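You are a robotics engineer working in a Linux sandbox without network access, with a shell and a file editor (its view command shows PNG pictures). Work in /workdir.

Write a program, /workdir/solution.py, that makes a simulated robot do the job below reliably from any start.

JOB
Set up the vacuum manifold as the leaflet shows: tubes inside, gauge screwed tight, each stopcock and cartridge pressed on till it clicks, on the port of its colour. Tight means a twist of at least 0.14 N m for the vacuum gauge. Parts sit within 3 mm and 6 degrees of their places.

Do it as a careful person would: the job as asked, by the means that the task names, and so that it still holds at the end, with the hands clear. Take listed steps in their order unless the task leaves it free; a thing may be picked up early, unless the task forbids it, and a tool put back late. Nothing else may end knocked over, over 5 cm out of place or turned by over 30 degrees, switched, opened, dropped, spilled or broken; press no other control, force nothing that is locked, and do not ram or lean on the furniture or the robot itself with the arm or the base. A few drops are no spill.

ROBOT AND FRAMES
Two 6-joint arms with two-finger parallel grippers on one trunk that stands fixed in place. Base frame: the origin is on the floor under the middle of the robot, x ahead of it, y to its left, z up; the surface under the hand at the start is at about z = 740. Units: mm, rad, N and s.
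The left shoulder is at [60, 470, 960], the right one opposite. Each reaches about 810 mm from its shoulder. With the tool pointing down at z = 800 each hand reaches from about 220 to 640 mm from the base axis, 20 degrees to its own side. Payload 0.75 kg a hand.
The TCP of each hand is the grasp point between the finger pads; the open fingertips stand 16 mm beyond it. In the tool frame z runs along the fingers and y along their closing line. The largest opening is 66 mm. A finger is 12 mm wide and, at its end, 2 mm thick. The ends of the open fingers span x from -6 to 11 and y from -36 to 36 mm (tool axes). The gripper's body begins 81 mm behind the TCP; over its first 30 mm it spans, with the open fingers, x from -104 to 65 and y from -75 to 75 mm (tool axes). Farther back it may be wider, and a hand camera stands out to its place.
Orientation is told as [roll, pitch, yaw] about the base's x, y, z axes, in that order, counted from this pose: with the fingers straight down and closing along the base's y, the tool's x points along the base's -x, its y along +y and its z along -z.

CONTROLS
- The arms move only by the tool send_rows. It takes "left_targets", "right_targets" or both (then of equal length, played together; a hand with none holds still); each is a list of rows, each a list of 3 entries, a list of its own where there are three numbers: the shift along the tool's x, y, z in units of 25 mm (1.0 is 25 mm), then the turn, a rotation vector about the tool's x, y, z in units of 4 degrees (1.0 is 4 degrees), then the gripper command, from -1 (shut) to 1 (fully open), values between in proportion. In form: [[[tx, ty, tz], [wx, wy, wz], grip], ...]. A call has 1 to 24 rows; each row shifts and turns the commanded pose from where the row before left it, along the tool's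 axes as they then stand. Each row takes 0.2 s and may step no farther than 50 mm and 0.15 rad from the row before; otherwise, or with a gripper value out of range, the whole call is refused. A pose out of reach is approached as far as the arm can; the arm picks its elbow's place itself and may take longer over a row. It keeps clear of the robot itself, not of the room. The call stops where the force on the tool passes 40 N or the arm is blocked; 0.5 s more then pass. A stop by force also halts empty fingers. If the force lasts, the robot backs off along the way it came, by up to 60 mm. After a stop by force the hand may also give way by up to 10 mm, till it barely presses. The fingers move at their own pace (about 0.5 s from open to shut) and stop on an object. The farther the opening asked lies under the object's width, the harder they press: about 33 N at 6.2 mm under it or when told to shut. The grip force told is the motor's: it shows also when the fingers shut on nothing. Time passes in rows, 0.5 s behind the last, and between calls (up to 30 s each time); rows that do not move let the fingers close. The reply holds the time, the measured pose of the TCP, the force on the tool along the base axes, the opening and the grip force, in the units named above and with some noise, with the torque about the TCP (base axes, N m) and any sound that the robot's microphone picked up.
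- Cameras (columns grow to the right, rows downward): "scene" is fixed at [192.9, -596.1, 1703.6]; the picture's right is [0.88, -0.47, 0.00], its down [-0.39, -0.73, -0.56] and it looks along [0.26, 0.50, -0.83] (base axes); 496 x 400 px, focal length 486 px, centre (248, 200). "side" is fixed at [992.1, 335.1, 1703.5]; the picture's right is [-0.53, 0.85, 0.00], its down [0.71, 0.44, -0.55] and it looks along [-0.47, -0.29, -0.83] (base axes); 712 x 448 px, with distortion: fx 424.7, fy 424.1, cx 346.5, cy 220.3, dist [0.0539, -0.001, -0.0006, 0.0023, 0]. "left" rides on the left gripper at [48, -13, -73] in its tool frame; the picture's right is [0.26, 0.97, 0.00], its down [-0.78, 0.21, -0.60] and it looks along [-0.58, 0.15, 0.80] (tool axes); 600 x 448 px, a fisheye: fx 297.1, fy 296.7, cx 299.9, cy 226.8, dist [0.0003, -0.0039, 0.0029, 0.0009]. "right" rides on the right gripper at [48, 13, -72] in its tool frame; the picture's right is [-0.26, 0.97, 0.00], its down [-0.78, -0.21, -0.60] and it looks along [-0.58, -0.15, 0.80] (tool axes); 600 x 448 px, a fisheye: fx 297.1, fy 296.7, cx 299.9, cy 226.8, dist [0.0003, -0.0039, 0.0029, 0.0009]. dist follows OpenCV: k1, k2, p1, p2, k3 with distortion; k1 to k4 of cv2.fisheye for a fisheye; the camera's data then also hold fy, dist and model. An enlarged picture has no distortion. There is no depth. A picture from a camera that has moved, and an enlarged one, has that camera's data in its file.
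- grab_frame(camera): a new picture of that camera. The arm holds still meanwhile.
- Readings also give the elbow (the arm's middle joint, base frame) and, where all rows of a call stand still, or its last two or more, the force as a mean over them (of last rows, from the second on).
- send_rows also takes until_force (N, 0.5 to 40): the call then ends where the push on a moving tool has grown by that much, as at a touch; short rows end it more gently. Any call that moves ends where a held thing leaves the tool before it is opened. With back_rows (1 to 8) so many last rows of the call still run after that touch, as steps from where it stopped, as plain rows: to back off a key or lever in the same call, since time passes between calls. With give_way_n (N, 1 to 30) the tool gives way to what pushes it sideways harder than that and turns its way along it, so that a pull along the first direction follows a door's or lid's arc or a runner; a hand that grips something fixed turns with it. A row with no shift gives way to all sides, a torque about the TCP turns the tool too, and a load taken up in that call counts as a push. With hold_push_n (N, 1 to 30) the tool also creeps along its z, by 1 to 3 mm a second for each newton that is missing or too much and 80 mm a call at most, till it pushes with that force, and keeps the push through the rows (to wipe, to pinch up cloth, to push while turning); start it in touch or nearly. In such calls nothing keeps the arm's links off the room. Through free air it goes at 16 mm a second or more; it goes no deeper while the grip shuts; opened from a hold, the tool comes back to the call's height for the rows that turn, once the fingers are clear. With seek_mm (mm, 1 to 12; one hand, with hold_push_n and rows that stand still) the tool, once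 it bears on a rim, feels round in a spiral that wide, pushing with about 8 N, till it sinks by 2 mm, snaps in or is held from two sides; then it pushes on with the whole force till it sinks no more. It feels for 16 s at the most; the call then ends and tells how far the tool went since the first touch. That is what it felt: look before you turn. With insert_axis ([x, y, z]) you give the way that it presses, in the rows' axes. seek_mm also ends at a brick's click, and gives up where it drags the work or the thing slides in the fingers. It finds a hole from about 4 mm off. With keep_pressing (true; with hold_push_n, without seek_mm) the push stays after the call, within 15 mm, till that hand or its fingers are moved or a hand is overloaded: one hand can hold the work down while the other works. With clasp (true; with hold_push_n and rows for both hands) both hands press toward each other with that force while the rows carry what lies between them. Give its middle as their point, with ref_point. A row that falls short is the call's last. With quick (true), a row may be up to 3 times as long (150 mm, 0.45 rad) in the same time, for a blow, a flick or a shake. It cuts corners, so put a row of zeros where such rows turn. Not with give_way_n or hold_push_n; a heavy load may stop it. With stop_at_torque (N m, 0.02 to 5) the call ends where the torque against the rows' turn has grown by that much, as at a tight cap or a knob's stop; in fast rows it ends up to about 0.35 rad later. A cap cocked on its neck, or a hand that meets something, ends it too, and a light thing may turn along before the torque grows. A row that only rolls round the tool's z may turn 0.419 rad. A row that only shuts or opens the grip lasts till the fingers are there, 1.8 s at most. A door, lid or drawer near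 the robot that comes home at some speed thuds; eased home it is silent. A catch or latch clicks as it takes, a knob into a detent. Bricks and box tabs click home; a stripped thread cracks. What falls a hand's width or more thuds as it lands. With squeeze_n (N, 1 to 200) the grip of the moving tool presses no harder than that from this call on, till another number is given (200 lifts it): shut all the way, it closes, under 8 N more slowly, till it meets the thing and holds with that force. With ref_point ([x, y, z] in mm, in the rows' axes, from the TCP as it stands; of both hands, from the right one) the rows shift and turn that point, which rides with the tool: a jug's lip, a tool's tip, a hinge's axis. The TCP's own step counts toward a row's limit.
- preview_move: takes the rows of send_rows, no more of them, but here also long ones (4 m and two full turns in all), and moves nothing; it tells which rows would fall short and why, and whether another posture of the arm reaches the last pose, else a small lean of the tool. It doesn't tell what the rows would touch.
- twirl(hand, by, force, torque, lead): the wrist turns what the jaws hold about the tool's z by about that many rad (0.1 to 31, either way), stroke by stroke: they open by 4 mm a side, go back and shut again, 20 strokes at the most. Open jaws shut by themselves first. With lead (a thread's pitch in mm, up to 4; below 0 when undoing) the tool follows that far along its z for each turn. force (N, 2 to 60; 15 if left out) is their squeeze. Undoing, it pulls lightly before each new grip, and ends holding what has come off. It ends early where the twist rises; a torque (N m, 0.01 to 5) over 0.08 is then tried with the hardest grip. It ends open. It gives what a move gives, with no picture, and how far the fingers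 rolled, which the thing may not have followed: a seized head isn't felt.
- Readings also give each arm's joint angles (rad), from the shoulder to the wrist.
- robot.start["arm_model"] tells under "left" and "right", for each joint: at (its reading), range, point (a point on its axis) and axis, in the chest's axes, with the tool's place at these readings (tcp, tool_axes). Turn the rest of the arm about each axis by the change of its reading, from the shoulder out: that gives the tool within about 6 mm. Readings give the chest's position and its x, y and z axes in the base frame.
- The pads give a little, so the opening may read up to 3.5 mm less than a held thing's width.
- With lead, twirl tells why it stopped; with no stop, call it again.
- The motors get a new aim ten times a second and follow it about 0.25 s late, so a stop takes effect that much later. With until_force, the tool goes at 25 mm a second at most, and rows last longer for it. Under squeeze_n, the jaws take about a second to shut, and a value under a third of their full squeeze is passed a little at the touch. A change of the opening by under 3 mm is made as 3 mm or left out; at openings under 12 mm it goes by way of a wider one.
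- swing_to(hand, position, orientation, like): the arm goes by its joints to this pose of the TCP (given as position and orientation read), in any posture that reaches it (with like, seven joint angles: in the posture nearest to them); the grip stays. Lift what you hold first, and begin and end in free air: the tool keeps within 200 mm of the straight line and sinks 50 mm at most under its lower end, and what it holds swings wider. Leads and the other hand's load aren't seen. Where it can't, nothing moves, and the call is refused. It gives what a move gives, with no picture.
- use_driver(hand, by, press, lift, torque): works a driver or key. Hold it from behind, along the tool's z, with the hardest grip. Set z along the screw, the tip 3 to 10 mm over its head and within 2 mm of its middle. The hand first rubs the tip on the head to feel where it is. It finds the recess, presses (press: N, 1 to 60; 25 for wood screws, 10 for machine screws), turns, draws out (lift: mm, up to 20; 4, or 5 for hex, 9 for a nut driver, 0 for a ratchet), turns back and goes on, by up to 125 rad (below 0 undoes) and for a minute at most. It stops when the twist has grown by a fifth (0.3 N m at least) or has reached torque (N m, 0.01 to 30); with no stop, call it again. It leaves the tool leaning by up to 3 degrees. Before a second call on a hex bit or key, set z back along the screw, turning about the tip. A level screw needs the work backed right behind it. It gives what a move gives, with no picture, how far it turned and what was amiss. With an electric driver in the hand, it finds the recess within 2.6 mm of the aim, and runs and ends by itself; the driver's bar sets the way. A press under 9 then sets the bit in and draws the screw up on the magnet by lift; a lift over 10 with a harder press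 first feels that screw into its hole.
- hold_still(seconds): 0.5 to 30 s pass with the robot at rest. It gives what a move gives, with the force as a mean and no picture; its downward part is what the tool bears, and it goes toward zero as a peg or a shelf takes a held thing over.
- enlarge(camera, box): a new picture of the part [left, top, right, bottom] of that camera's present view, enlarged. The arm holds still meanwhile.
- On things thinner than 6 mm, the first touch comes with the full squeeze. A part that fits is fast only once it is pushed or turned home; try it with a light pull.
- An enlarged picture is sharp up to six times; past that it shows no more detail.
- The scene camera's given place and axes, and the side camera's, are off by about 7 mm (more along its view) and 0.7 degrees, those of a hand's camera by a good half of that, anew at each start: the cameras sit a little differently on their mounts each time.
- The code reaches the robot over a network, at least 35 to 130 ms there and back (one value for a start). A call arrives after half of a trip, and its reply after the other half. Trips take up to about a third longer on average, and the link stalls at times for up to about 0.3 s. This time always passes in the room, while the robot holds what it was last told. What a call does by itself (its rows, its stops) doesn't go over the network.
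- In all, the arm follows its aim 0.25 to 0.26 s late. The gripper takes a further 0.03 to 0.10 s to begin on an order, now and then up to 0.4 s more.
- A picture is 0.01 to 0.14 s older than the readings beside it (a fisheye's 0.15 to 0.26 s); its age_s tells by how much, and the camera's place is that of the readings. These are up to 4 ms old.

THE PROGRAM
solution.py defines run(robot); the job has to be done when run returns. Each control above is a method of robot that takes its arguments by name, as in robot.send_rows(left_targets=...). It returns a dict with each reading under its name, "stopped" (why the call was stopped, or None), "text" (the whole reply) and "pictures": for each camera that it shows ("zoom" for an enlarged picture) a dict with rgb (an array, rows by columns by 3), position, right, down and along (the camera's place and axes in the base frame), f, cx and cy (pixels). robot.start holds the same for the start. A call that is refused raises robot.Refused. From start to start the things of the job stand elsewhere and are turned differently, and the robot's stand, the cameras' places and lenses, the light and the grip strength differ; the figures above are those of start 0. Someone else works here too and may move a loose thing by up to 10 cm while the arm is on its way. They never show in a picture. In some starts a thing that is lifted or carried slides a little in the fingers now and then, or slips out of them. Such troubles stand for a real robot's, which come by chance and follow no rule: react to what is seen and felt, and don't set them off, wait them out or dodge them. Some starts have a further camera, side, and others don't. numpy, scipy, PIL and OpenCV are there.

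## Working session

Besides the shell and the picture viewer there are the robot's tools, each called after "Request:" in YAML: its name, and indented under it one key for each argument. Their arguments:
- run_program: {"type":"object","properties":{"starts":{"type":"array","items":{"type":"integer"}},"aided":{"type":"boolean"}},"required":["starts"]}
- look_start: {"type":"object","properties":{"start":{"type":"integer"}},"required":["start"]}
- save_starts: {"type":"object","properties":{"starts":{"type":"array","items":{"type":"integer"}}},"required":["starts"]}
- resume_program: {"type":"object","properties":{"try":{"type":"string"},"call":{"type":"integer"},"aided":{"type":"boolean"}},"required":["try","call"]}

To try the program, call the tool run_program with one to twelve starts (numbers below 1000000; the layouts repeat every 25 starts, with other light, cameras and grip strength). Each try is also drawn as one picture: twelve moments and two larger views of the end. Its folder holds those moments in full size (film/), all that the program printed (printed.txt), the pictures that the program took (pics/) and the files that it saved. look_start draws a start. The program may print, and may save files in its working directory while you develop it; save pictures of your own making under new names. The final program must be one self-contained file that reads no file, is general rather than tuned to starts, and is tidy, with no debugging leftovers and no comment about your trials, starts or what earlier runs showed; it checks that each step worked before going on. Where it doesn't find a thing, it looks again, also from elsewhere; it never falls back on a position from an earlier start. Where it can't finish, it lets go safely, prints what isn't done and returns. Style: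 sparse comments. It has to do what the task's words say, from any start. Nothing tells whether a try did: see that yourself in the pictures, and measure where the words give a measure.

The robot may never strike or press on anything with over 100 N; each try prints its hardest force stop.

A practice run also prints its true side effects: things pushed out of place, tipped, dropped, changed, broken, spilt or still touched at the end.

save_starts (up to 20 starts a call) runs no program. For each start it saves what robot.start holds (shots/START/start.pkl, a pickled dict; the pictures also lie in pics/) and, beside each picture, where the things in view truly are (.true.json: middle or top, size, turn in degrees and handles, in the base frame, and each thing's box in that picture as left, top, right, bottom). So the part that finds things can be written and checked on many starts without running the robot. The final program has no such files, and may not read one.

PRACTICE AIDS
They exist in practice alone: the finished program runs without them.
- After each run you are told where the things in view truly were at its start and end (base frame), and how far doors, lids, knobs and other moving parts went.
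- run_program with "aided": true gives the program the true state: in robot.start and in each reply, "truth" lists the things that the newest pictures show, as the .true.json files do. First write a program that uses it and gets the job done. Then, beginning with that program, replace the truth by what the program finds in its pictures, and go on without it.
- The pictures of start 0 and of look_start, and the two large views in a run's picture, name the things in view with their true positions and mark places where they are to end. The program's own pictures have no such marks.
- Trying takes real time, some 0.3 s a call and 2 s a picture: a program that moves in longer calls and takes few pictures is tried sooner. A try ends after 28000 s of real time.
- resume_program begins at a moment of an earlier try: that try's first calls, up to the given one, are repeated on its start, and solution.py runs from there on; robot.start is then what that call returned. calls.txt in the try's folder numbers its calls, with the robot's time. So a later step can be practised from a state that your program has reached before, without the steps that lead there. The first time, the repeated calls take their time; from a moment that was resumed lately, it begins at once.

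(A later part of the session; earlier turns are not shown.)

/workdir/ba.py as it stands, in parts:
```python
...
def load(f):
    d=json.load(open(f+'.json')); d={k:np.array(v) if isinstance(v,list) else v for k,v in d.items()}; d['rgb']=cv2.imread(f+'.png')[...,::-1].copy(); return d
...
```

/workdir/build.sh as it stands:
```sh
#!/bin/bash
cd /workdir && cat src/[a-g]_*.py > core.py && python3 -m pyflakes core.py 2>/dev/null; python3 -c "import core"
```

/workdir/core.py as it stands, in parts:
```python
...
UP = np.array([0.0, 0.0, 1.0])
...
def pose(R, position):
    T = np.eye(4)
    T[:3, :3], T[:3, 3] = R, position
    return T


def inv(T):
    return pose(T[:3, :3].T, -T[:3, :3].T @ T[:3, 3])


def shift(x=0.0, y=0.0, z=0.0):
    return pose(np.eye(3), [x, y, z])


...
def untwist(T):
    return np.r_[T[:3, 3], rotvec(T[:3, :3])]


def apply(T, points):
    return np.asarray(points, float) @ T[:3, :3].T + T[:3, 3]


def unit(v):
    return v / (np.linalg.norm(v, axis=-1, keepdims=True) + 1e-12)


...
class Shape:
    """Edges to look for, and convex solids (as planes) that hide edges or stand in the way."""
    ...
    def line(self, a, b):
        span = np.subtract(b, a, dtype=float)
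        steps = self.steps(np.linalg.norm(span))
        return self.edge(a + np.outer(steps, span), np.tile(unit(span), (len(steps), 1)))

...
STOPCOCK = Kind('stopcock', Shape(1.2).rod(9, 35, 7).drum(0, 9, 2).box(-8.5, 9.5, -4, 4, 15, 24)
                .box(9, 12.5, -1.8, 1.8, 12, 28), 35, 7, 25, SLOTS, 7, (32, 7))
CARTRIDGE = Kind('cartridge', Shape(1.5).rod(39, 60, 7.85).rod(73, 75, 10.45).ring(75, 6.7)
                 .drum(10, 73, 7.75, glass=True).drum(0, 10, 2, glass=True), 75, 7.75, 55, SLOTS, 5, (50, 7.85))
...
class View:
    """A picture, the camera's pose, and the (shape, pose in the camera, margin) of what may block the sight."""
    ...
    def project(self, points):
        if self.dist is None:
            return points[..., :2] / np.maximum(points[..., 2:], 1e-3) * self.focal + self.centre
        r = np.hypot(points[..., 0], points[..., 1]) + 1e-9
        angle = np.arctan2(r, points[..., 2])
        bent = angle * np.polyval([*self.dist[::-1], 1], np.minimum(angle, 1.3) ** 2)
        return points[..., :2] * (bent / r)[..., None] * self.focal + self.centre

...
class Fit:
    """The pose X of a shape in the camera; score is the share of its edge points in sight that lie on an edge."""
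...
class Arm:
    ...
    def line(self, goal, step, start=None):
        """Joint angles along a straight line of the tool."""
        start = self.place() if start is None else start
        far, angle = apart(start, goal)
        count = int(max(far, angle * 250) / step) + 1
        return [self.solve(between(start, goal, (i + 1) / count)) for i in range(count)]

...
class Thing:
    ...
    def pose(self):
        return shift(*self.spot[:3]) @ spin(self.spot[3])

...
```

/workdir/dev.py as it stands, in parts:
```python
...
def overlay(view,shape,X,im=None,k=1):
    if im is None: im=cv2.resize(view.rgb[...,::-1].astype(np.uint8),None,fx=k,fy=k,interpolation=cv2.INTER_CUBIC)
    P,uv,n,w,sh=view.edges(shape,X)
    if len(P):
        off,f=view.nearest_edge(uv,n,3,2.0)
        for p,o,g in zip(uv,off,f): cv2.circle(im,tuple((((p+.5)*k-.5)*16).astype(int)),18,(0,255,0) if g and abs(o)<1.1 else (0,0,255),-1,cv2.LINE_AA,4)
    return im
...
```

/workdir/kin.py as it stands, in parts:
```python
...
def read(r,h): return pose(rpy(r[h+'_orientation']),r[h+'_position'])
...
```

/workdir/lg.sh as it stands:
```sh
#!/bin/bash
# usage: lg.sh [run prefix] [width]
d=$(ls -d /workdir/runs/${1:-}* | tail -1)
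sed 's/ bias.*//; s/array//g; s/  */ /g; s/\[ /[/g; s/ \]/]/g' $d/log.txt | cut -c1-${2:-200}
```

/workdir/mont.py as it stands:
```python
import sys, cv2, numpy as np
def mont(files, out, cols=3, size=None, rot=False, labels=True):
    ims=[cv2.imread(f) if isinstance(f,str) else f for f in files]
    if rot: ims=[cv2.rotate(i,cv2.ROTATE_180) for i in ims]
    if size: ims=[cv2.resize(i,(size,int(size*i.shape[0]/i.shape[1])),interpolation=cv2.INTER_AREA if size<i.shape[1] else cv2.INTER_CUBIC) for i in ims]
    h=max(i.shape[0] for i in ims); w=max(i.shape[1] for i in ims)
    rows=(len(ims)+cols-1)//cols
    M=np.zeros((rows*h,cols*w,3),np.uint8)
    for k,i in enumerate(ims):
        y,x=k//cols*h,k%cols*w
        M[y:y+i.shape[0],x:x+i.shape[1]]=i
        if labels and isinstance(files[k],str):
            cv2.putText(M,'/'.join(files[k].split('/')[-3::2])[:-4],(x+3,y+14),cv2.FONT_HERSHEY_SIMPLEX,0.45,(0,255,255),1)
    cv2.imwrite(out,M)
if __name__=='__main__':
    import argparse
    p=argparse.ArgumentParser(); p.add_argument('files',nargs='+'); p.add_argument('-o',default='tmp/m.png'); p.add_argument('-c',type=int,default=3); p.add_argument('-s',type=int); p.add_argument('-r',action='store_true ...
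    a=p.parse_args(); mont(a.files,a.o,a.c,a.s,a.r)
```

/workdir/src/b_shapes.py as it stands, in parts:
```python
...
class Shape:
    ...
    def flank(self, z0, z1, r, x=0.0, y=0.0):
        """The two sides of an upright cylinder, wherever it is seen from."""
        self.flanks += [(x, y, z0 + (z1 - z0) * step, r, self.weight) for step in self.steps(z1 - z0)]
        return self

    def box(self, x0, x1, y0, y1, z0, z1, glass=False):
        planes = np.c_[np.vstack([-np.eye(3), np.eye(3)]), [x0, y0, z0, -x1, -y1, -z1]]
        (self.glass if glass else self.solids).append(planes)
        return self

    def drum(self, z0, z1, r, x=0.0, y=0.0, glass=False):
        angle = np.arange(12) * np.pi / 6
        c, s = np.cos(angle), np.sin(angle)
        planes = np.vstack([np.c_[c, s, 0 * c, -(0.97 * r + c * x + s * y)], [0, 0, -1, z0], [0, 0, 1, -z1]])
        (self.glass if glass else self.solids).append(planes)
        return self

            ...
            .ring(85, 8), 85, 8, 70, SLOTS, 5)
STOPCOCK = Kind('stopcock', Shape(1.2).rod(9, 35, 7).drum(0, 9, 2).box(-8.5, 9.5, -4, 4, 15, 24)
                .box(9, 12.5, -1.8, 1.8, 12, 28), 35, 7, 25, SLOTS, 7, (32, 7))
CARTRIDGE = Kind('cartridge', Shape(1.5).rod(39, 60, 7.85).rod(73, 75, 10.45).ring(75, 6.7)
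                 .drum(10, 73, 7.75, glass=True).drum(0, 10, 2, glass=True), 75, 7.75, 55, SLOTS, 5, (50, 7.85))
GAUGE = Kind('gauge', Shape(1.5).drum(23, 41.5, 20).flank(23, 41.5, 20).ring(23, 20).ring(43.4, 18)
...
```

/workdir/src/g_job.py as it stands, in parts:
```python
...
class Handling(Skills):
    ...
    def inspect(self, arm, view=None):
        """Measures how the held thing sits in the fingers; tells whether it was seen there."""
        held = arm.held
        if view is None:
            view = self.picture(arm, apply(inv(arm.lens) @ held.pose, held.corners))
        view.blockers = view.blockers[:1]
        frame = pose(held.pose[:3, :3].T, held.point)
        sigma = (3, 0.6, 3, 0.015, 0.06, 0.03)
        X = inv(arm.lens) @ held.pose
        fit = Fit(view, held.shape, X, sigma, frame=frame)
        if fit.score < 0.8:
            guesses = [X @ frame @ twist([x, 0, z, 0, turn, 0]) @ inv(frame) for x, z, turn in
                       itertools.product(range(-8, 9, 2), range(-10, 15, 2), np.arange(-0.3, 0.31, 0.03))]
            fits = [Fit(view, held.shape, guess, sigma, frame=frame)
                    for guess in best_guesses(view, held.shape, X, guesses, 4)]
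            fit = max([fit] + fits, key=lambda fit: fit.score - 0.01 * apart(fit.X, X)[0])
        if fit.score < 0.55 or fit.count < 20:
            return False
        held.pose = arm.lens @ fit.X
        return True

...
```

View /workdir/start0/pics/000_side.png

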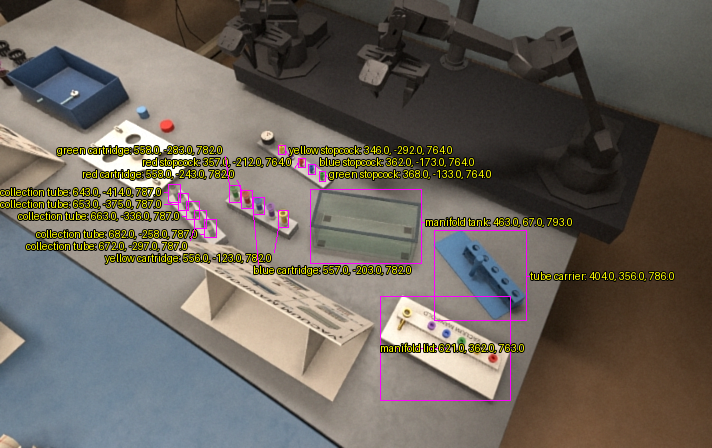

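```bash
cd /workdir; ls runs/022_start0 runs/022_start0/pk runs/022_start0/film; ./lg.sh 022 180 | sed -n '1,140p'
```

```text
runs/022_start0:
calls.txt
ck_put_cartridge0.pkl
ck_put_cock0.pkl
ck_put_cock1.pkl
ck_put_cock2.pkl
ck_put_cock3.pkl
ck_put_cock4.pkl
ck_put_gauge.pkl
drift.txt
film
film.png
learn.txt
log.txt
ov
pics
pk
printed.txt
solution.py

runs/022_start0/film:
00_454s.png
01_482s.png
02_540s.png
03_568s.png
04_633s.png
05_668s.png
06_745s.png
07_785s.png
08_874s.png
09_920s.png
10_1021s.png
11_1036s.png

runs/022_start0/pk:
253_lid.pkl
255_stopcock_rack.pkl
258_stopcock_rack.pkl
261_held_gauge.pkl
264_held_gauge.pkl
265_lid.pkl
267_held_gauge.pkl
268_lid.pkl
280_held_gauge.pkl
375_stopcock_rack.pkl
378_stopcock_rack.pkl
381_stopcock_rack.pkl
384_held_stopcock.pkl
387_held_stopcock.pkl
388_lid.pkl
390_held_stopcock.pkl
391_lid.pkl
399_held_stopcock.pkl
406_stopcock_rack.pkl
409_stopcock_rack.pkl
413_held_stopcock.pkl
416_held_stopcock.pkl
417_lid.pkl
419_held_stopcock.pkl
420_lid.pkl
425_held_stopcock.pkl
432_stopcock_rack.pkl
435_stopcock_rack.pkl
438_held_stopcock.pkl
441_held_stopcock.pkl
442_lid.pkl
444_held_stopcock.pkl
445_lid.pkl
450_held_stopcock.pkl
457_stopcock_rack.pkl
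460_stopcock_rack.pkl
463_held_stopcock.pkl
466_held_stopcock.pkl
467_lid.pkl
469_held_stopcock.pkl
470_lid.pkl
476_held_stopcock.pkl
483_stopcock_rack.pkl
486_stopcock_rack.pkl
491_held_stopcock.pkl
494_held_stopcock.pkl
495_lid.pkl
497_held_stopcock.pkl
498_lid.pkl
504_held_stopcock.pkl
511_cartridge_rack.pkl
514_cartridge_rack.pkl
517_cartridge_rack.pkl
522_cartridge_rack.pkl
525_held_cartridge.pkl
528_held_cartridge.pkl
529_lid.pkl
531_held_cartridge.pkl
532_lid.pkl
539_held_cartridge.pkl
540_lid.pkl
542_held_cartridge.pkl
543_lid.pkl
548_held_cartridge.pkl
[251] ===== put_gauge
[252] travel right [252. 35.5 1015.4] miss [-0.3 0.5 -4.] 0.7 deg gap 65.5 str 574 q5 1.59
[253] measure right lid (([320.7, 52.1, 831.5]), -79.4, 'lean 0.1') sc 0.94 sh 0.96 n 603 d [-0.4 0.9 -1.7] [-0.1 -0.1 0.] 0.2s
[254] travel right [340.4 -345.7 821.8] miss [1.5 -0.3 0.5] 0.5 deg gap 65.5 str 316 q5 0.75
[255] measure right stopcock rack (([358.6, -209.6, 739.3]), -97.7, 'lean 0.1') sc 0.95 sh 0.31 n 191 d [-0.3 -0.3 -0.1] [0.1 0. 0.1] 0.2s
[256] slide right [340.3 -345.4 817.6] miss [0.7 -1.6 -1.4] 0.5 deg gap 55.6 str 315 q5 0.73
[257] slide right [340.3 -345.4 790.2] miss [-0.3 -0.1 -1.3] 0.2 deg gap 55.6 str 311 q5 0.63
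[258] measure right stopcock rack (([359. , -209.6, 738.7]), -97.7, 'lean 0.1') sc 0.97 sh 0.27 n 145 d [-0.3 0.2 -0.7] [-0. -0.1 0.1] 0.2s
[259] jaws [('right', 0.0, 38.4, 33.0, ([339.3, -345.8, 789.]))]
[260] slide right [339.3 -345.8 810.] miss [0.5 0.3 -0.] 0.1 deg gap 38.4 str 314 q5 0.71
[261] inspect gauge True sc 0.97 sh 0.88 n 114 pinch [-1. -0.1 10.6] tip d [0.7 -0.1 -0.5] rot [-0.1 0.2 -0.] lean 0.1 gap 38.4 0.0s
[261] took ('gauge', 0) (0.7255489479310044, 0, 120.0, 140.0) 0.6s
[263] travel right [323.4 -49.9 951.2] miss [-0.5 0.2 -0.7] 0.3 deg gap 38.4 str 534 q5 1.45
[264] inspect gauge True sc 0.98 sh 0.88 n 114 pinch [-0.9 -0.1 10.5] tip d [0. 0. -0.1] rot [-0. -0. -0.] lean 0.3 gap 38.4 0.0s
[265] measure right lid (([320.3, 51.7, 831.1]), -79.3, 'lean 0.1') sc 0.95 sh 0.25 n 168 d [0.2 -0.1 -0.5] [-0. 0.1 0.1] 0.2s
[266] slide right [323.6 -50.2 930.5] miss [-0.9 0.5 -0.] 0.3 deg gap 38.4 str 527 q5 1.40
[267] inspect gauge True sc 0.97 sh 0.88 n 114 pinch [-0.9 -0.1 10.5] tip d [-0. -0. 0.] rot [0. -0. -0.] lean 0.3 gap 38.4 0.0s
[268] measure right lid (([320.3, 51.9, 831.1]), -79.3, 'lean 0.3') sc 0.97 sh 0.20 n 142 d [-0.2 0. -0.3] [0.2 0.1 0.1] 0.2s
[269] roll [-1.3 -1.8 5.3] q6 -2.59 F [9.6 16.8 -0.3] Tz 0.03 gap 38.4
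[270] slide right [324.7 -49. 924.5] miss [-1.1 0.2 -0.4] 0.1 deg gap 38.4 str 520 q5 1.36
[271] slide right [324.7 -49. 924.5] miss [-0.7 0.7 -0.3] 0.2 deg gap 38.4 str 520 q5 1.36
[272] slide right [324.7 -49. 924.5] miss [-0.7 0.7 -0.2] 0.2 deg gap 38.4 str 520 q5 1.36
[273] slide right [324.7 -49. 924.5] miss [-0.6 -1.1 0.3] 0.4 deg gap 38.4 str 520 q5 1.37
[274] slide right [324.7 -49. 924.5] miss [-0.5 -0.7 -0.8] 0.3 deg gap 38.4 str 520 q5 1.36
[275] slide right [324.7 -49. 924.5] miss [-0.4 -0.5 -0.4] 0.2 deg gap 38.4 str 520 q5 1.36
[276] lower to -5.6 push 1.5 got [-1.5 -0.7 -4.5] [-0.1 0. 0.] F [-6.7 -9.2 -1.8] gap 38.4
[279] roll [-0.6 -0.7 -5.8] q6 2.60 F [8.2 9.2 4.1] Tz 0.03 gap 38.2
[280] inspect gauge True sc 0.91 sh 0.88 n 107 pinch [-0.9 -0.1 10.3] tip d [-0. -0.3 -0.3] rot [0.5 -0.1 0.] lean 0.2 gap 38.2 0.0s
[281] jaws [('right', 52, 52.3, 0.0, ([324.1, -49. , 914.8]))]
[283] roll [-0.4 1.4 -8.2] q6 -2.58 F [8.6 15.2 -0.7] Tz 0.01 gap 52.3
[284] jaws [('right', 0.0, 38.4, 19.7, ([324.7, -50.6, 912.3]))]
[287] roll [-1.5 -0.2 -8.8] q6 2.39 F [4. 2.5 -0.9] Tz 0.01 gap 38.4
[288] jaws [('right', 52, 52.5, 0.0, ([323.8, -49.9, 911.5]))]
[290] roll [0.2 1.1 -9.5] q6 -2.59 F [7.3 12.8 -2.5] Tz -0.02 gap 52.5
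[291] jaws [('right', 0.0, 38.9, 19.4, ([324.8, -50.4, 909.8]))]
[292] >> send_rows stopped in row 5 (right hand): the torque grew by the amount asked; the commanded pose is now the measured one | stopped in row 5 (right hand): the torque grew b
[293] roll [-1.7 0.4 -8.7] q6 -2.19 F [-9.3 -14.7 0.] Tz 0.05 gap 38.9
[294] roll [-1.7 0.5 -8.4] q6 -2.09 F [-9.3 -14.9 0.2] Tz 0.06 gap 38.9
[295] roll [-1.3 0.1 -8.] q6 -1.98 F [-4.2 -7.4 -2.9] Tz 0.05 gap 38.9
[296] roll [-1.1 -0.1 -8.3] q6 -1.88 F [-3.9 -6.9 -3.] Tz 0.06 gap 38.9
[297] roll [-1.4 0.3 -8.5] q6 -1.79 F [-4.5 -6.9 -3.1] Tz 0.07 gap 38.9
[298] roll [-1.4 0.4 -8.5] q6 -1.68 F [-4.8 -7.1 -3.2] Tz 0.05 gap 38.9
[299] roll [-1.6 0.6 -8.6] q6 -1.58 F [-4.2 -7. -2.9] Tz 0.11 gap 38.9
[300] roll [-1.7 0.8 -8.3] q6 -1.47 F [-4.5 -7.1 -2.9] Tz 0.09 gap 38.9
[301] roll [-1.4 0.9 -8.6] q6 -1.37 F [-5.9 -8.7 -4.2] Tz 0.08 gap 38.9
[302] roll [-1.6 1. -8.1] q6 -1.27 F [-6.4 -9.2 -4.1] Tz 0.08 gap 38.6
[303] roll [-1.6 1.1 -8.1] q6 -1.17 F [-5.4 -8.6 -4.2] Tz 0.02 gap 38.6
[304] roll [-1.6 1.4 -7.7] q6 -1.07 F [-5.1 -8.3 -4.] Tz 0.03 gap 38.6
[305] roll [-1.6 1.4 -7.7] q6 -0.96 F [-5.1 -8.5 -4.2] Tz 0.07 gap 38.6
[306] roll [-1.6 1.4 -7.6] q6 -0.86 F [-6.9 -10.7 -6.1] Tz 0.05 gap 38.6
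[307] roll [-1.6 1.4 -7.8] q6 -0.76 F [-6.2 -9.8 -5.7] Tz 0.04 gap 38.6
[308] roll [-1.3 1.3 -8.1] q6 -0.66 F [1.5 2.8 -0.8] Tz 0.05 gap 38.6
[309] roll [-1.2 1.6 -8.5] q6 -0.56 F [1.4 2.7 -1.1] Tz 0.09 gap 38.6
[310] roll [-1.1 1.6 -8.6] q6 -0.46 F [0.3 0.7 -2.3] Tz 0.05 gap 38.6
[311] roll [-1. 1.1 -9.1] q6 -0.36 F [3.9 7.1 -1.5] Tz 0.07 gap 38.6
[312] roll [-1.1 1.2 -9.1] q6 -0.25 F [0.1 -0.9 -3.8] Tz 0.08 gap 38.6
[313] roll [-1.1 1.1 -9.] q6 -0.15 F [-1.4 -2.8 -4.8] Tz 0.03 gap 38.6
[314] roll [-1. 1.3 -8.7] q6 -0.05 F [-1.8 -3.2 -5.1] Tz 0.06 gap 38.6
[315] roll [-0.8 1.2 -8.7] q6 0.06 F [3.3 4.5 -2.5] Tz 0.07 gap 38.6
[316] roll [-0.8 1.3 -10.5] q6 0.17 F [7. 11. -0.7] Tz 0.09 gap 38.6
[317] roll [-1.1 1.5 -10.2] q6 0.26 F [5.8 8.9 -1.7] Tz 0.09 gap 38.6
[318] roll [-0.9 1.5 -10.1] q6 0.36 F [5.6 9.2 -1.6] Tz 0.08 gap 38.6
[319] roll [-1.1 1.5 -10.3] q6 0.47 F [8.4 12.8 -1.4] Tz 0.1 gap 38.6
[320] roll [-1.1 1.6 -10.5] q6 0.57 F [7.9 12.2 -0.1] Tz 0.05 gap 38.6
[321] roll [-1. 1.6 -10.3] q6 0.67 F [6.5 11.6 -2.9] Tz 0.08 gap 38.6
[322] roll [-0.7 1.4 -10.3] q6 0.77 F [7.8 12.1 -2.2] Tz 0.06 gap 38.6
[323] roll [-0.4 1.2 -10.9] q6 0.87 F [7.3 11.6 -2.6] Tz 0.11 gap 38.6
[324] roll [-0.5 1.5 -10.7] q6 0.97 F [6.9 11.5 -2.8] Tz 0.08 gap 38.6
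[325] roll [-0.3 1.5 -10.6] q6 1.07 F [7.6 12.6 -1.1] Tz 0.1 gap 38.6
[326] roll [-0. 1.4 -10.8] q6 1.18 F [10.6 17. 0.8] Tz 0.06 gap 38.6
[327] roll [-1. 1.1 -10.8] q6 1.27 F [8.4 13.3 -0.7] Tz 0.09 gap 38.6
[328] roll [-1.1 1. -10.9] q6 1.38 F [5.3 8.2 -3.1] Tz 0.08 gap 38.6
[329] roll [-1.2 0.9 -10.6] q6 1.47 F [0.2 -0.4 -6.9] Tz 0.05 gap 38.6
[330] roll [-0.8 0.8 -10.5] q6 1.57 F [3.9 6.1 -3.2] Tz 0.11 gap 38.6
[331] roll [-0.7 0.7 -10.3] q6 1.67 F [5.2 8.3 -1.5] Tz 0.12 gap 38.6
[332] roll [-0.7 0.7 -10.7] q6 1.77 F [0.7 0.9 -5.6] Tz 0.07 gap 38.6
[333] roll [-0.5 0.3 -10.5] q6 1.87 F [6.3 9.5 -0.8] Tz 0.07 gap 38.6
[334] roll [-0.6 0.6 -10.5] q6 1.97 F [1.9 2.8 -4.2] Tz 0.06 gap 38.6
[335] roll [-0.6 0.4 -10.2] q6 2.07 F [-2.1 -2.9 -4.8] Tz 0.08 gap 38.6
[336] roll [-0.5 0.3 -10.8] q6 2.17 F [-2.1 -3.4 -5.5] Tz 0.05 gap 38.6
[337] roll [-0.6 0.1 -10.6] q6 2.28 F [-2.6 -3. -5.] Tz 0.06 gap 38.6
[338] roll [-0.7 -0.3 -10.6] q6 2.38 F [3.4 5.3 -2.6] Tz 0.09 gap 38.6
[339] jaws [('right', 52, 51.7, 0.1, ([324.4, -48.9, 909.7]))]
[341] roll [-0.3 -0.9 -9.9] q6 -2.58 F [9.7 16.4 -0.3] Tz 0.03 gap 51.7
[342] jaws [('right', 0.0, 38.9, 18.9, ([326.4, -50.2, 909.9]))]
[343] >> send_rows stopped in row 16 (right hand): the torque grew by the amount asked; the commanded pose is now the measured one | stopped in row 16 (right hand): the torque grew
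[344] roll [-2.2 -1.3 -9.7] q6 -1.20 F [-6. -12.6 -6.6] Tz 0.04 gap 38.9
[345] roll [-2. -1.2 -9.3] q6 -1.11 F [3.1 1.2 0.4] Tz 0.06 gap 38.9
[346] roll [-2.1 -1. -8.9] q6 -1.02 F [0.4 -3.4 -2.4] Tz 0.08 gap 38.9
[347] roll [-2.1 -0.8 -8.6] q6 -0.93 F [2.1 -0.6 -1.1] Tz 0.08 gap 38.9
[348] roll [-1.9 -0.7 -8.5] q6 -0.84 F [1.9 0.6 -0.1] Tz 0.1 gap 38.9
[349] roll [-1.9 -0.4 -8.5] q6 -0.75 F [2.4 0.8 -0.3] Tz 0.06 gap 38.9
[350] roll [-1.9 -0.3 -8.6] q6 -0.66 F [2.8 1. 0.1] Tz 0.08 gap 38.9
[351] roll [-1.8 -0.2 -8.5] q6 -0.58 F [1. -1.1 -0.2] Tz 0.05 gap 38.9
[352] roll [-1.7 -0. -8.4] q6 -0.49 F [0.9 -0.9 0.] Tz 0.01 gap 38.9
[353] roll [-1.5 0.1 -8.6] q6 -0.40 F [5.4 5.8 0.9] Tz 0.06 gap 38.9
[354] roll [-1.5 0.3 -8.7] q6 -0.31 F [4.9 4.8 -0.] Tz 0.04 gap 38.9
[355] roll [-1.4 0.4 -8.7] q6 -0.23 F [4.7 4.8 -1.1] Tz 0.05 gap 38.9
[356] roll [-1.2 0.5 -8.7] q6 -0.14 F [3.5 3.1 -0.6] Tz 0.07 gap 38.9
[357] roll [-1. 0.5 -8.6] q6 -0.05 F [4.6 3.8 0.3] Tz 0.07 gap 38.9
[358] roll [-0.8 0.6 -8.3] q6 0.04 F [3.4 2.6 -0.8] Tz 0.06 gap 38.9
[359] roll [-0.6 0.7 -8.3] q6 0.13 F [3.3 3.2 -2.6] Tz 0.03 gap 38.9
[360] roll [-0.4 0.6 -8.3] q6 0.22 F [3.3 2.9 -0.5] Tz 0.08 gap 38.9
[361] roll [-0.3 0.7 -8.6] q6 0.31 F [1.6 0.3 -4.] Tz 0.08 gap 38.9
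[362] roll [-0.1 0.6 -8.3] q6 0.39 F [1.1 -0.9 -5.4] Tz 0.03 gap 38.9
[363] roll [-0.1 0.6 -8.] q6 0.48 F [2.9 3.2 -2.9] Tz 0.08 gap 38.9
[364] roll [-0. 0.5 -8.5] q6 0.57 F [0.9 0.2 -4.2] Tz 0.07 gap 38.9
[365] roll [-0.2 0.5 -9.9] q6 0.65 F [-0.5 -3. -6.9] Tz 0.09 gap 38.9
[366] roll [0. 0.5 -9.5] q6 0.73 F [-1.1 -3. -7.3] Tz 0.13 gap 38.9
[367] roll [0.2 0.4 -10.] q6 0.81 F [4. 4.3 -4.8] Tz 0.16 gap 38.9
[368] roll [0.3 0.4 -9.8] q6 0.88 F [3.5 3.9 -5.3] Tz 0.17 gap 38.9
[369] roll [0.4 0.4 -9.9] q6 0.95 F [4.1 4.4 -5.2] Tz 0.25 gap 38.9
[370] roll [0.5 0.2 -10.] q6 1.02 F [8.7 11.2 -3.2] Tz 0.31 gap 38.9
[371] jaws [('right', 0.0, 38.6, 32.6, ([322.8, -48.7, 910.]))]
[372] jaws [('right', 56, 55.6, 0.0, ([322.6, -47.9, 911.2]))]
[373] slide right [322.6 -47.9 956.2] miss [-0.5 2. 3.4] 0.7 deg gap 55.6 str 533 q5 1.45
[373] checkpoint put_gauge
[373] ===== put_cock:0
[374] travel right [323.1 -201.5 915.9] miss [2.3 3.1 4.] 1.3 deg gap 65.5 str 409 q5 1.13
[375] measure right stopcock rack (([358.5, -209.7, 739.6]), -97.8, 'lean 0.1') sc 0.96 sh 0.99 n 510 d [0.1 -0.3 0.3] [0. -0.1 -0.1] 0.2s
[375] match (([2.1, 53.6, 124.3, -133. , -86.2]), ([122.2, -132.4, 2.7, -89.1, 44.2]), ([2, 4, 0, 1, 3]))
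[377] travel right [357.8 -216.6 811.2] miss [1.3 2. -0.2] 0.4 deg gap 65.5 str 317 q5 0.55
[378] measure right stopcock rack (([358.8, -209.5, 739.9]), -97.7, 'lean 0.2') sc 0.93 sh 0.86 n 273 d [-0.5 0.1 0.5] [0.1 0.2 0.1] 0.2s
[379] slide right [357.8 -216.4 807.7] miss [0.9 0.8 -0.] 0.3 deg gap 27.5 str 316 q5 0.55
[380] slide right [357.8 -216.4 781.7] miss [-0.4 -0. -1.2] 0.2 deg gap 27.5 str 316 q5 0.52
[381] measure right stopcock rack (([358.4, -209.5, 739.8]), -97.8, 'lean 0.1') sc 0.85 sh 0.79 n 238 d [-0.3 -0.3 0.4] [-0.1 0.1 -0.] 0.2s
[382] jaws [('right', 0.0, 13.0, 33.1, ([357.1, -216.5, 780.2]))]
[383] slide right [357.1 -216.5 801.2] miss [0.2 0.5 1.2] 0.5 deg gap 13.0 str 316 q5 0.54
[384] inspect stopcock True sc 0.95 sh 0.68 n 62 pinch [-0.8 -0.1 10.7] tip d [0.2 -0.1 -0.2] rot [0. -0.1 -0.1] lean 0.3 gap 13.0 0.0s
[384] took ('stopcock', 2) (0.4991623848441408, 35, -180.0, -180.0) 0.7s
[386] travel right [288.4 140.6 936.7] miss [-1. -0.2 4.4] 0.6 deg gap 13.0 str 577 q5 1.05
[387] inspect stopcock True sc 0.97 sh 0.68 n 63 pinch [-0.7 -0.1 10.6] tip d [0.1 -0. -0.2] rot [0. -0. -0.1] lean 0.5 gap 13.0 0.0s
[388] measure right lid (([320.8, 51.8, 831.3]), -79.3, 'lean 0.3') sc 0.95 sh 0.41 n 283 d [0. 0.4 -0.1] [0.1 0.2 0.1] 0.1s
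[389] slide right [288.6 140.5 916.8] miss [-1.8 -0.2 0.] 0.3 deg gap 13.0 str 572 q5 0.99
[390] inspect stopcock True sc 0.94 sh 0.68 n 61 pinch [-0.7 -0.1 10.6] tip d [-0. 0. 0.] rot [-0. -0. 0.] lean 0.3 gap 13.0 0.0s
[391] measure right lid (([320.5, 51.7, 830.9]), -79.5, 'lean 0.3') sc 0.92 sh 0.39 n 269 d [0. 0. -0.5] [0.1 0.3 -0.1] 0.1s
[392] slide right [288.5 140.4 913.5] miss [-1. -0.6 -0.8] 0.2 deg gap 13.0 str 571 q5 0.98
[393] slide right [288.5 140.4 913.5] miss [-1. -1. -1.2] 0.3 deg gap 13.0 str 571 q5 0.98
[394] slide right [288.5 140.4 913.5] miss [-0.9 -0.8 -1.] 0.3 deg gap 13.0 str 571 q5 0.98
[395] slide right [288.5 140.4 913.5] miss [-0.4 -0.2 -0.] 0.2 deg gap 13.0 str 571 q5 0.99
```

```bash
cd /workdir; cat > tmp/h.py <<'EOF'
import sys; sys.path.insert(0,'/workdir')
import pickle,glob
from dev import *
from mont import mont
ims=[]
for n in sys.argv[1:]:
    f=glob.glob(f'runs/022_start0/pk/{n}_*')[0]
    pic,cam,bl,X,parts=pickle.load(open(f,'rb')); v=View(pic,cam); v.blockers=bl
    K=STOPCOCK if 'stop' in f else CARTRIDGE
    ims.append(pic['rgb'][...,::-1].copy()); ims.append(overlay(v,K.shape,X))
mont(ims,'tmp/a.png',4,450)
EOF
python3 tmp/h.py 384 438 463 525
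```

```text
(no output)
```

View /workdir/tmp/a.png

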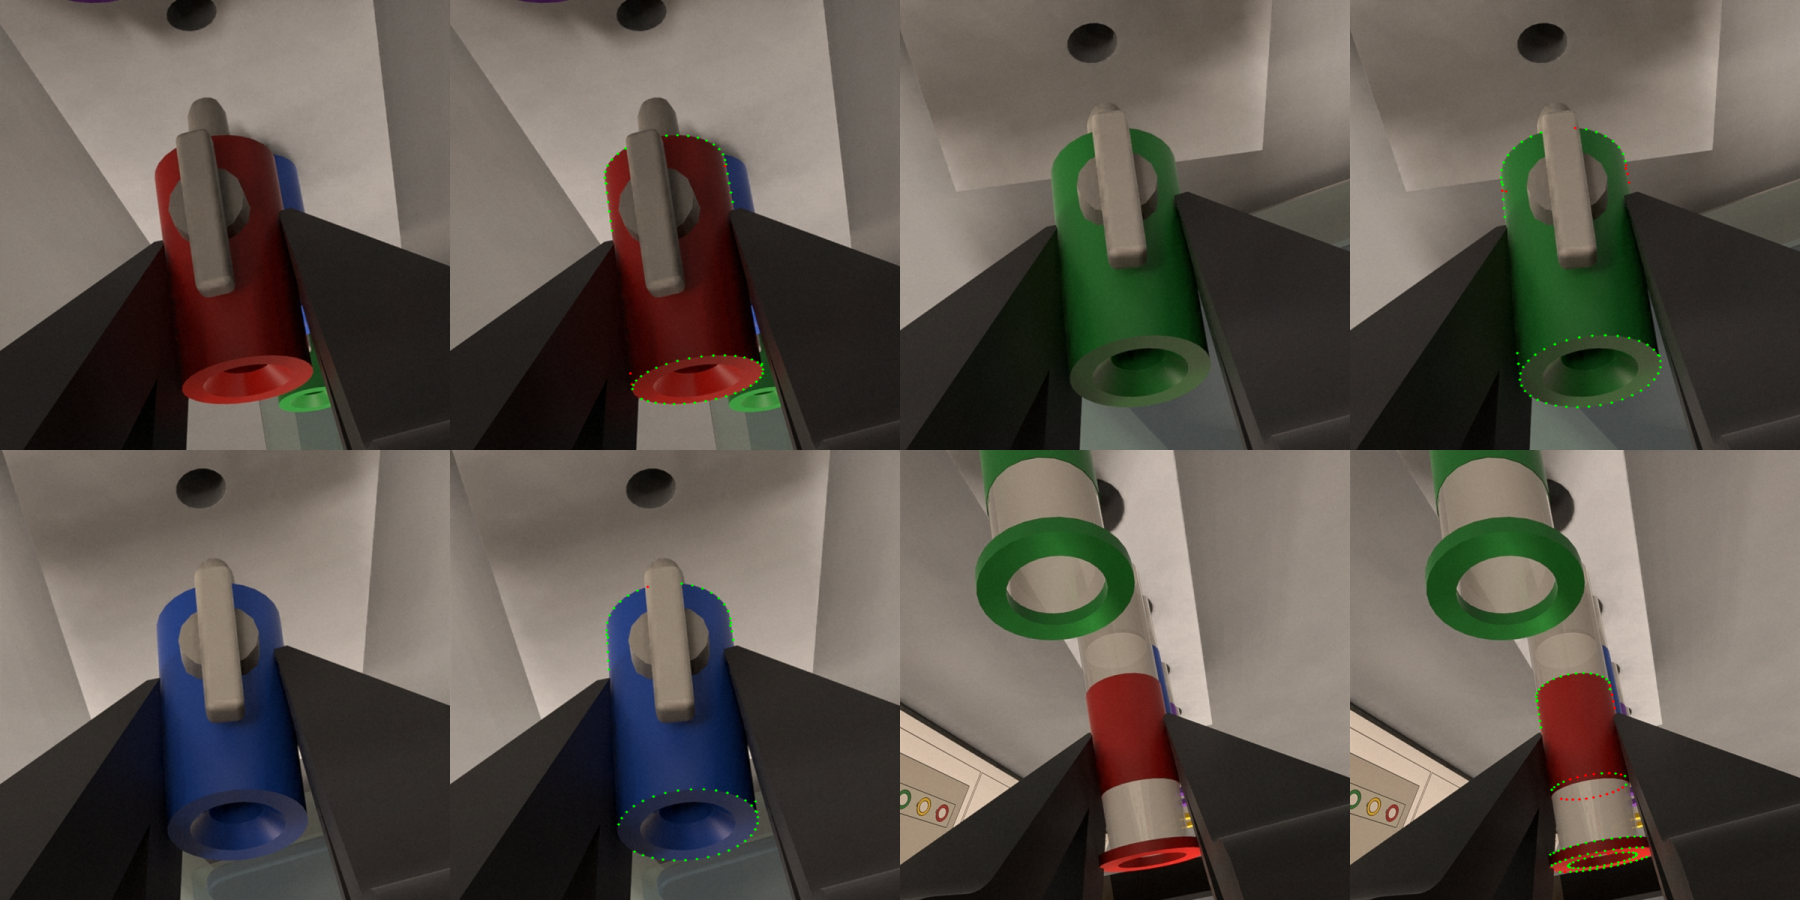

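```bash
cd /workdir; python3 - <<'EOF'
import json,glob
for s in range(13):
    T={}
    for f in glob.glob(f'shots/{s}/pics/*.true.json'):
        j=json.load(open(f))
        if s==0 and not T: print(str(j)[:600])
        for t in (j if isinstance(j,list) else j.get('things',[])): T[(t.get('name'),tuple(t.get('middle',t.get('top',[0]))))]=t
    print(s,[(k[0][:10],t.get('turn')) for k,t in T.items() if 'stopcock' in k[0] or 'gauge' in k[0]])
EOF
cat > tmp/lever.py <<'EOF'
import sys; sys.path.insert(0,'/workdir')
import pickle,glob
from dev import *
from mont import mont
from scipy.optimize import minimize
D=[]
for n in (384,413,438,463,491):
    f=glob.glob(f'runs/022_start0/pk/{n}_*')[0]
    pic,cam,bl,X,parts=pickle.load(open(f,'rb')); v=View(pic,cam); v.blockers=bl; D.append((v,X))
    print(n,inv(X)[:3,3])
def lever(x,w,z0,z1):
    s=Shape(0.8)
    for y in (-w,w): s.line((x,y,z0+.6),(x,y,z1-.6))
    return s
ims=[]
for v,X in D:
    im=cv2.resize(v.rgb[...,::-1].astype(np.uint8),None,fx=1,fy=1)
    for x,c in ((9.5,(0,255,255)),(12.5,(255,255,0))):
        P=apply(X,[(x,-1.8,12),(x,1.8,12),(x,1.8,28),(x,-1.8,28)]); uv=v.project(P)
        cv2.polylines(im,[(uv*16).astype(np.int32)],True,c,1,cv2.LINE_AA,4)
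    ims.append(im[100:500,150:450])
mont(ims,'tmp/a.png',5,390)
EOF
python3 tmp/lever.py
```

```text
{'time_s': 0.0, 'things': [{'name': 'manifold tank', 'centre': [463.0, 67.0, 793.0], 'size': [260.0, 116.0, 105.0], 'yaw': -68.0, 'tilt': 0, 'foot_top_z': [740.0, 845.0], 'box': [310, 189, 421, 263]}, {'name': 'tube carrier', 'centre': [404.0, 356.0, 786.0], 'size': [238.0, 94.0, 92.0], 'yaw': -118.0, 'tilt': 0, 'foot_top_z': [740.0, 832.0], 'box': [434, 230, 526, 320]}, {'name': 'manifold lid', 'centre': [621.0, 362.0, 763.0], 'size': [260.0, 116.0, 47.0], 'yaw': -88.0, 'tilt': 0, 'foot_top_z': [740.0, 787.0], 'box': [380, 296, 510, 400]}, {'name': 'collection tube', 'centre': [682.0, -258.0,
0 [('red stopco', None), ('yellow sto', None), ('green stop', None), ('blue stopc', None)]
1 [('red stopco', None), ('yellow sto', None), ('green stop', None), ('blue stopc', None)]
2 [('red stopco', None), ('yellow sto', None), ('green stop', None), ('blue stopc', None)]
3 [('red stopco', None), ('yellow sto', None), ('green stop', None), ('blue stopc', None)]
4 [('red stopco', None), ('yellow sto', None), ('green stop', None), ('blue stopc', None)]
5 [('red stopco', None), ('yellow sto', None), ('green stop', None), ('blue stopc', None)]
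6 [('red stopco', None), ('yellow sto', None), ('green stop', None), ('blue stopc', None)]
7 [('red stopco', None), ('yellow sto', None), ('green stop', None), ('blue stopc', None)]
8 [('red stopco', None), ('yellow sto', None), ('green stop', None), ('blue stopc', None)]
9 [('red stopco', None), ('yellow sto', None), ('green stop', None), ('blue stopc', None)]
10 [('red stopco', None), ('yellow sto', None), ('green stop', None), ('blue stopc', None)]
11 [('red stopco', None), ('yellow sto', None), ('green stop', None), ('blue stopc', None)]
12 [('red stopco', None), ('yellow sto', None), ('green stop', None), ('blue stopc', None)]
384 [ 92.5 -14.9  68.8]
413 [ 88.  -14.7  78.4]
438 [84.4  0.2 82.9]
463 [84.7  0.  83.8]
491 [84.5 -1.  84.6]
```

View /workdir/tmp/a.png

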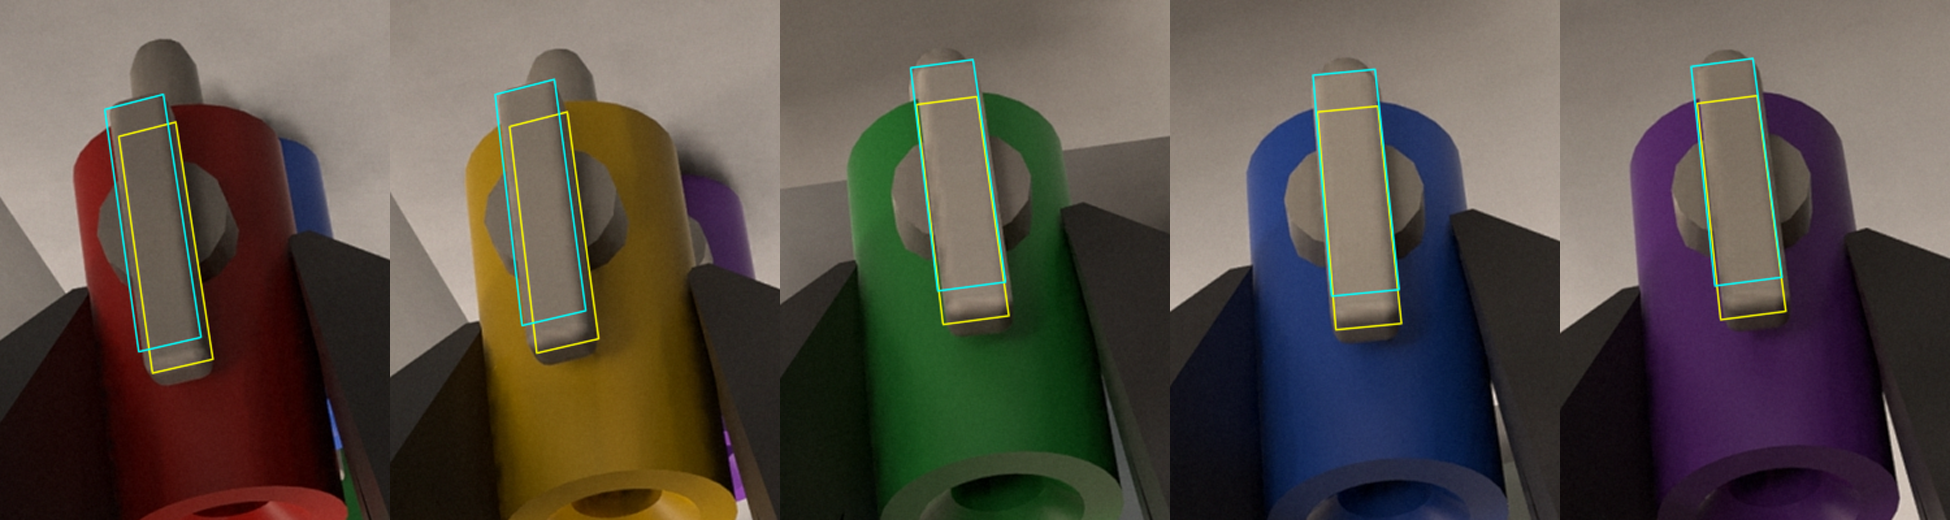

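```bash
cd /workdir; cp -r src tmp/src_v1; python3 - <<'EOF'
import re
def sub(f,a,b):
    s=open(f).read(); assert s.count(a)==1,(f,a,s.count(a)); open(f,'w').write(s.replace(a,b))
sub('src/b_shapes.py',""".box(-8.5, 9.5, -4, 4, 15, 24)
                .box(9, 12.5, -1.8, 1.8, 12, 28), 35""",""".box(-8.5, 9.5, -3, 3, 16, 24)
                .drum(12, 28.5, 1.95, 10.8).flank(14, 28, 1.95, 10.8), 35""")
sub('src/b_shapes.py',""".drum(10, 73, 7.75, glass=True).drum(0, 10, 2, glass=True), 75""",""".drum(10, 73, 7.75).drum(0, 10, 2, glass=True), 75""")
sub('src/g_job.py',"""        frame = pose(held.pose[:3, :3].T, held.point)
        sigma = (3, 0.6, 3, 0.015, 0.06, 0.03)
""","""        across = unit(held.pose[1, :3] * [1, 1, 0])
        frame = pose(np.c_[np.cross(across, UP), across, UP], held.point)
        sigma = (3, 0.6, 3, 0.015, 0.06, 0.06)
""")
sub('src/g_job.py',"itertools.product(range(-8, 9, 2), range(-10, 15, 2), np.arange(-0.3, 0.31, 0.03))]","itertools.product(range(-8, 9, 2), range(-16, 11, 2), np.arange(-0.3, 0.31, 0.03))]")
EOF
./build.sh; cat > tmp/lever.py <<'EOF'
import sys; sys.path.insert(0,'/workdir')
import pickle,glob
from dev import *
from mont import mont
ims=[]
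for f in sorted(glob.glob('runs/022_start0/pk/*held_stop*')+glob.glob('runs/022_start0/pk/*held_cart*')):
    pic,cam,bl,X,parts=pickle.load(open(f,'rb')); v=View(pic,cam); v.blockers=bl
    K=STOPCOCK if 'stop' in f else CARTRIDGE
    ft=Fit(v,K.shape,X,(3,3,3,.03,.03,.06),frame=shift(z=25))
    print(f[-22:],'%.2f'%ft.score,ft.count,untwist(inv(X)@ft.X)*[1,1,1,57,57,57])
    if any(n in f for n in('413','438','525','531')): ims.append(overlay(v,K.shape,ft.X))
mont(ims,'tmp/a.png',4,480)
EOF
python3 tmp/lever.py
```

```text
/384_held_stopcock.pkl 0.95 84 [-0.   0.  -0.   0.  -0.  -0.1]
/387_held_stopcock.pkl 0.94 84 [-0.   0.  -0.   0.  -0.  -0.4]
/390_held_stopcock.pkl 0.93 82 [-0.   0.  -0.   0.  -0.  -0.3]
/399_held_stopcock.pkl 0.94 82 [-0. -0. -0. -0. -0.  0.]
/413_held_stopcock.pkl 0.98 86 [-0.   0.  -0.   0.  -0.   0.3]
/416_held_stopcock.pkl 0.92 81 [-0.   0.  -0.   0.  -0.   0.1]
/419_held_stopcock.pkl 0.91 79 [-0.   0.  -0.   0.   0.   0.5]
/425_held_stopcock.pkl 0.92 79 [-0.   0.  -0.   0.   0.   0.1]
/438_held_stopcock.pkl 0.77 68 [-0.   0.  -0.   0.   0.  -0.8]
/441_held_stopcock.pkl 0.75 67 [-0.  -0.  -0.  -0.  -0.  -0.7]
/444_held_stopcock.pkl 0.80 70 [-0.   0.  -0.   0.   0.  -1.7]
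/450_held_stopcock.pkl 0.80 67 [ 0. -0. -0. -0. -0. -1.]
/463_held_stopcock.pkl 0.84 70 [-0.  -0.  -0.  -0.  -0.   0.3]
/466_held_stopcock.pkl 0.85 72 [-0.   0.  -0.   0.   0.   0.3]
/469_held_stopcock.pkl 0.79 67 [ 0.   0.   0.   0.  -0.   0.3]
/476_held_stopcock.pkl 0.76 64 [-0.   0.   0.   0.   0.  -0.4]
/491_held_stopcock.pkl 0.84 73 [-0.   0.  -0.   0.  -0.  -0.9]
/494_held_stopcock.pkl 0.74 64 [-0.   0.  -0.   0.  -0.  -0.6]
/497_held_stopcock.pkl 0.70 60 [ 0.   0.   0.   0.   0.  -0.8]
/504_held_stopcock.pkl 0.73 61 [ 0.   0.  -0.   0.  -0.  -3.7]
525_held_cartridge.pkl 0.89 98 [-0. -0.  0. -0.  0. -0.]
528_held_cartridge.pkl 0.88 96 [-0. -0. -0. -0. -0. -0.]
531_held_cartridge.pkl 0.87 95 [-0.  0.  0.  0.  0. -0.]
539_held_cartridge.pkl 0.87 95 [ 0.  0.  0. -0. -0. -0.]
542_held_cartridge.pkl 0.85 93 [ 0. -0. -0. -0. -0. -0.]
548_held_cartridge.pkl 0.87 94 [ 0.  0.  0.  0. -0. -0.]
```

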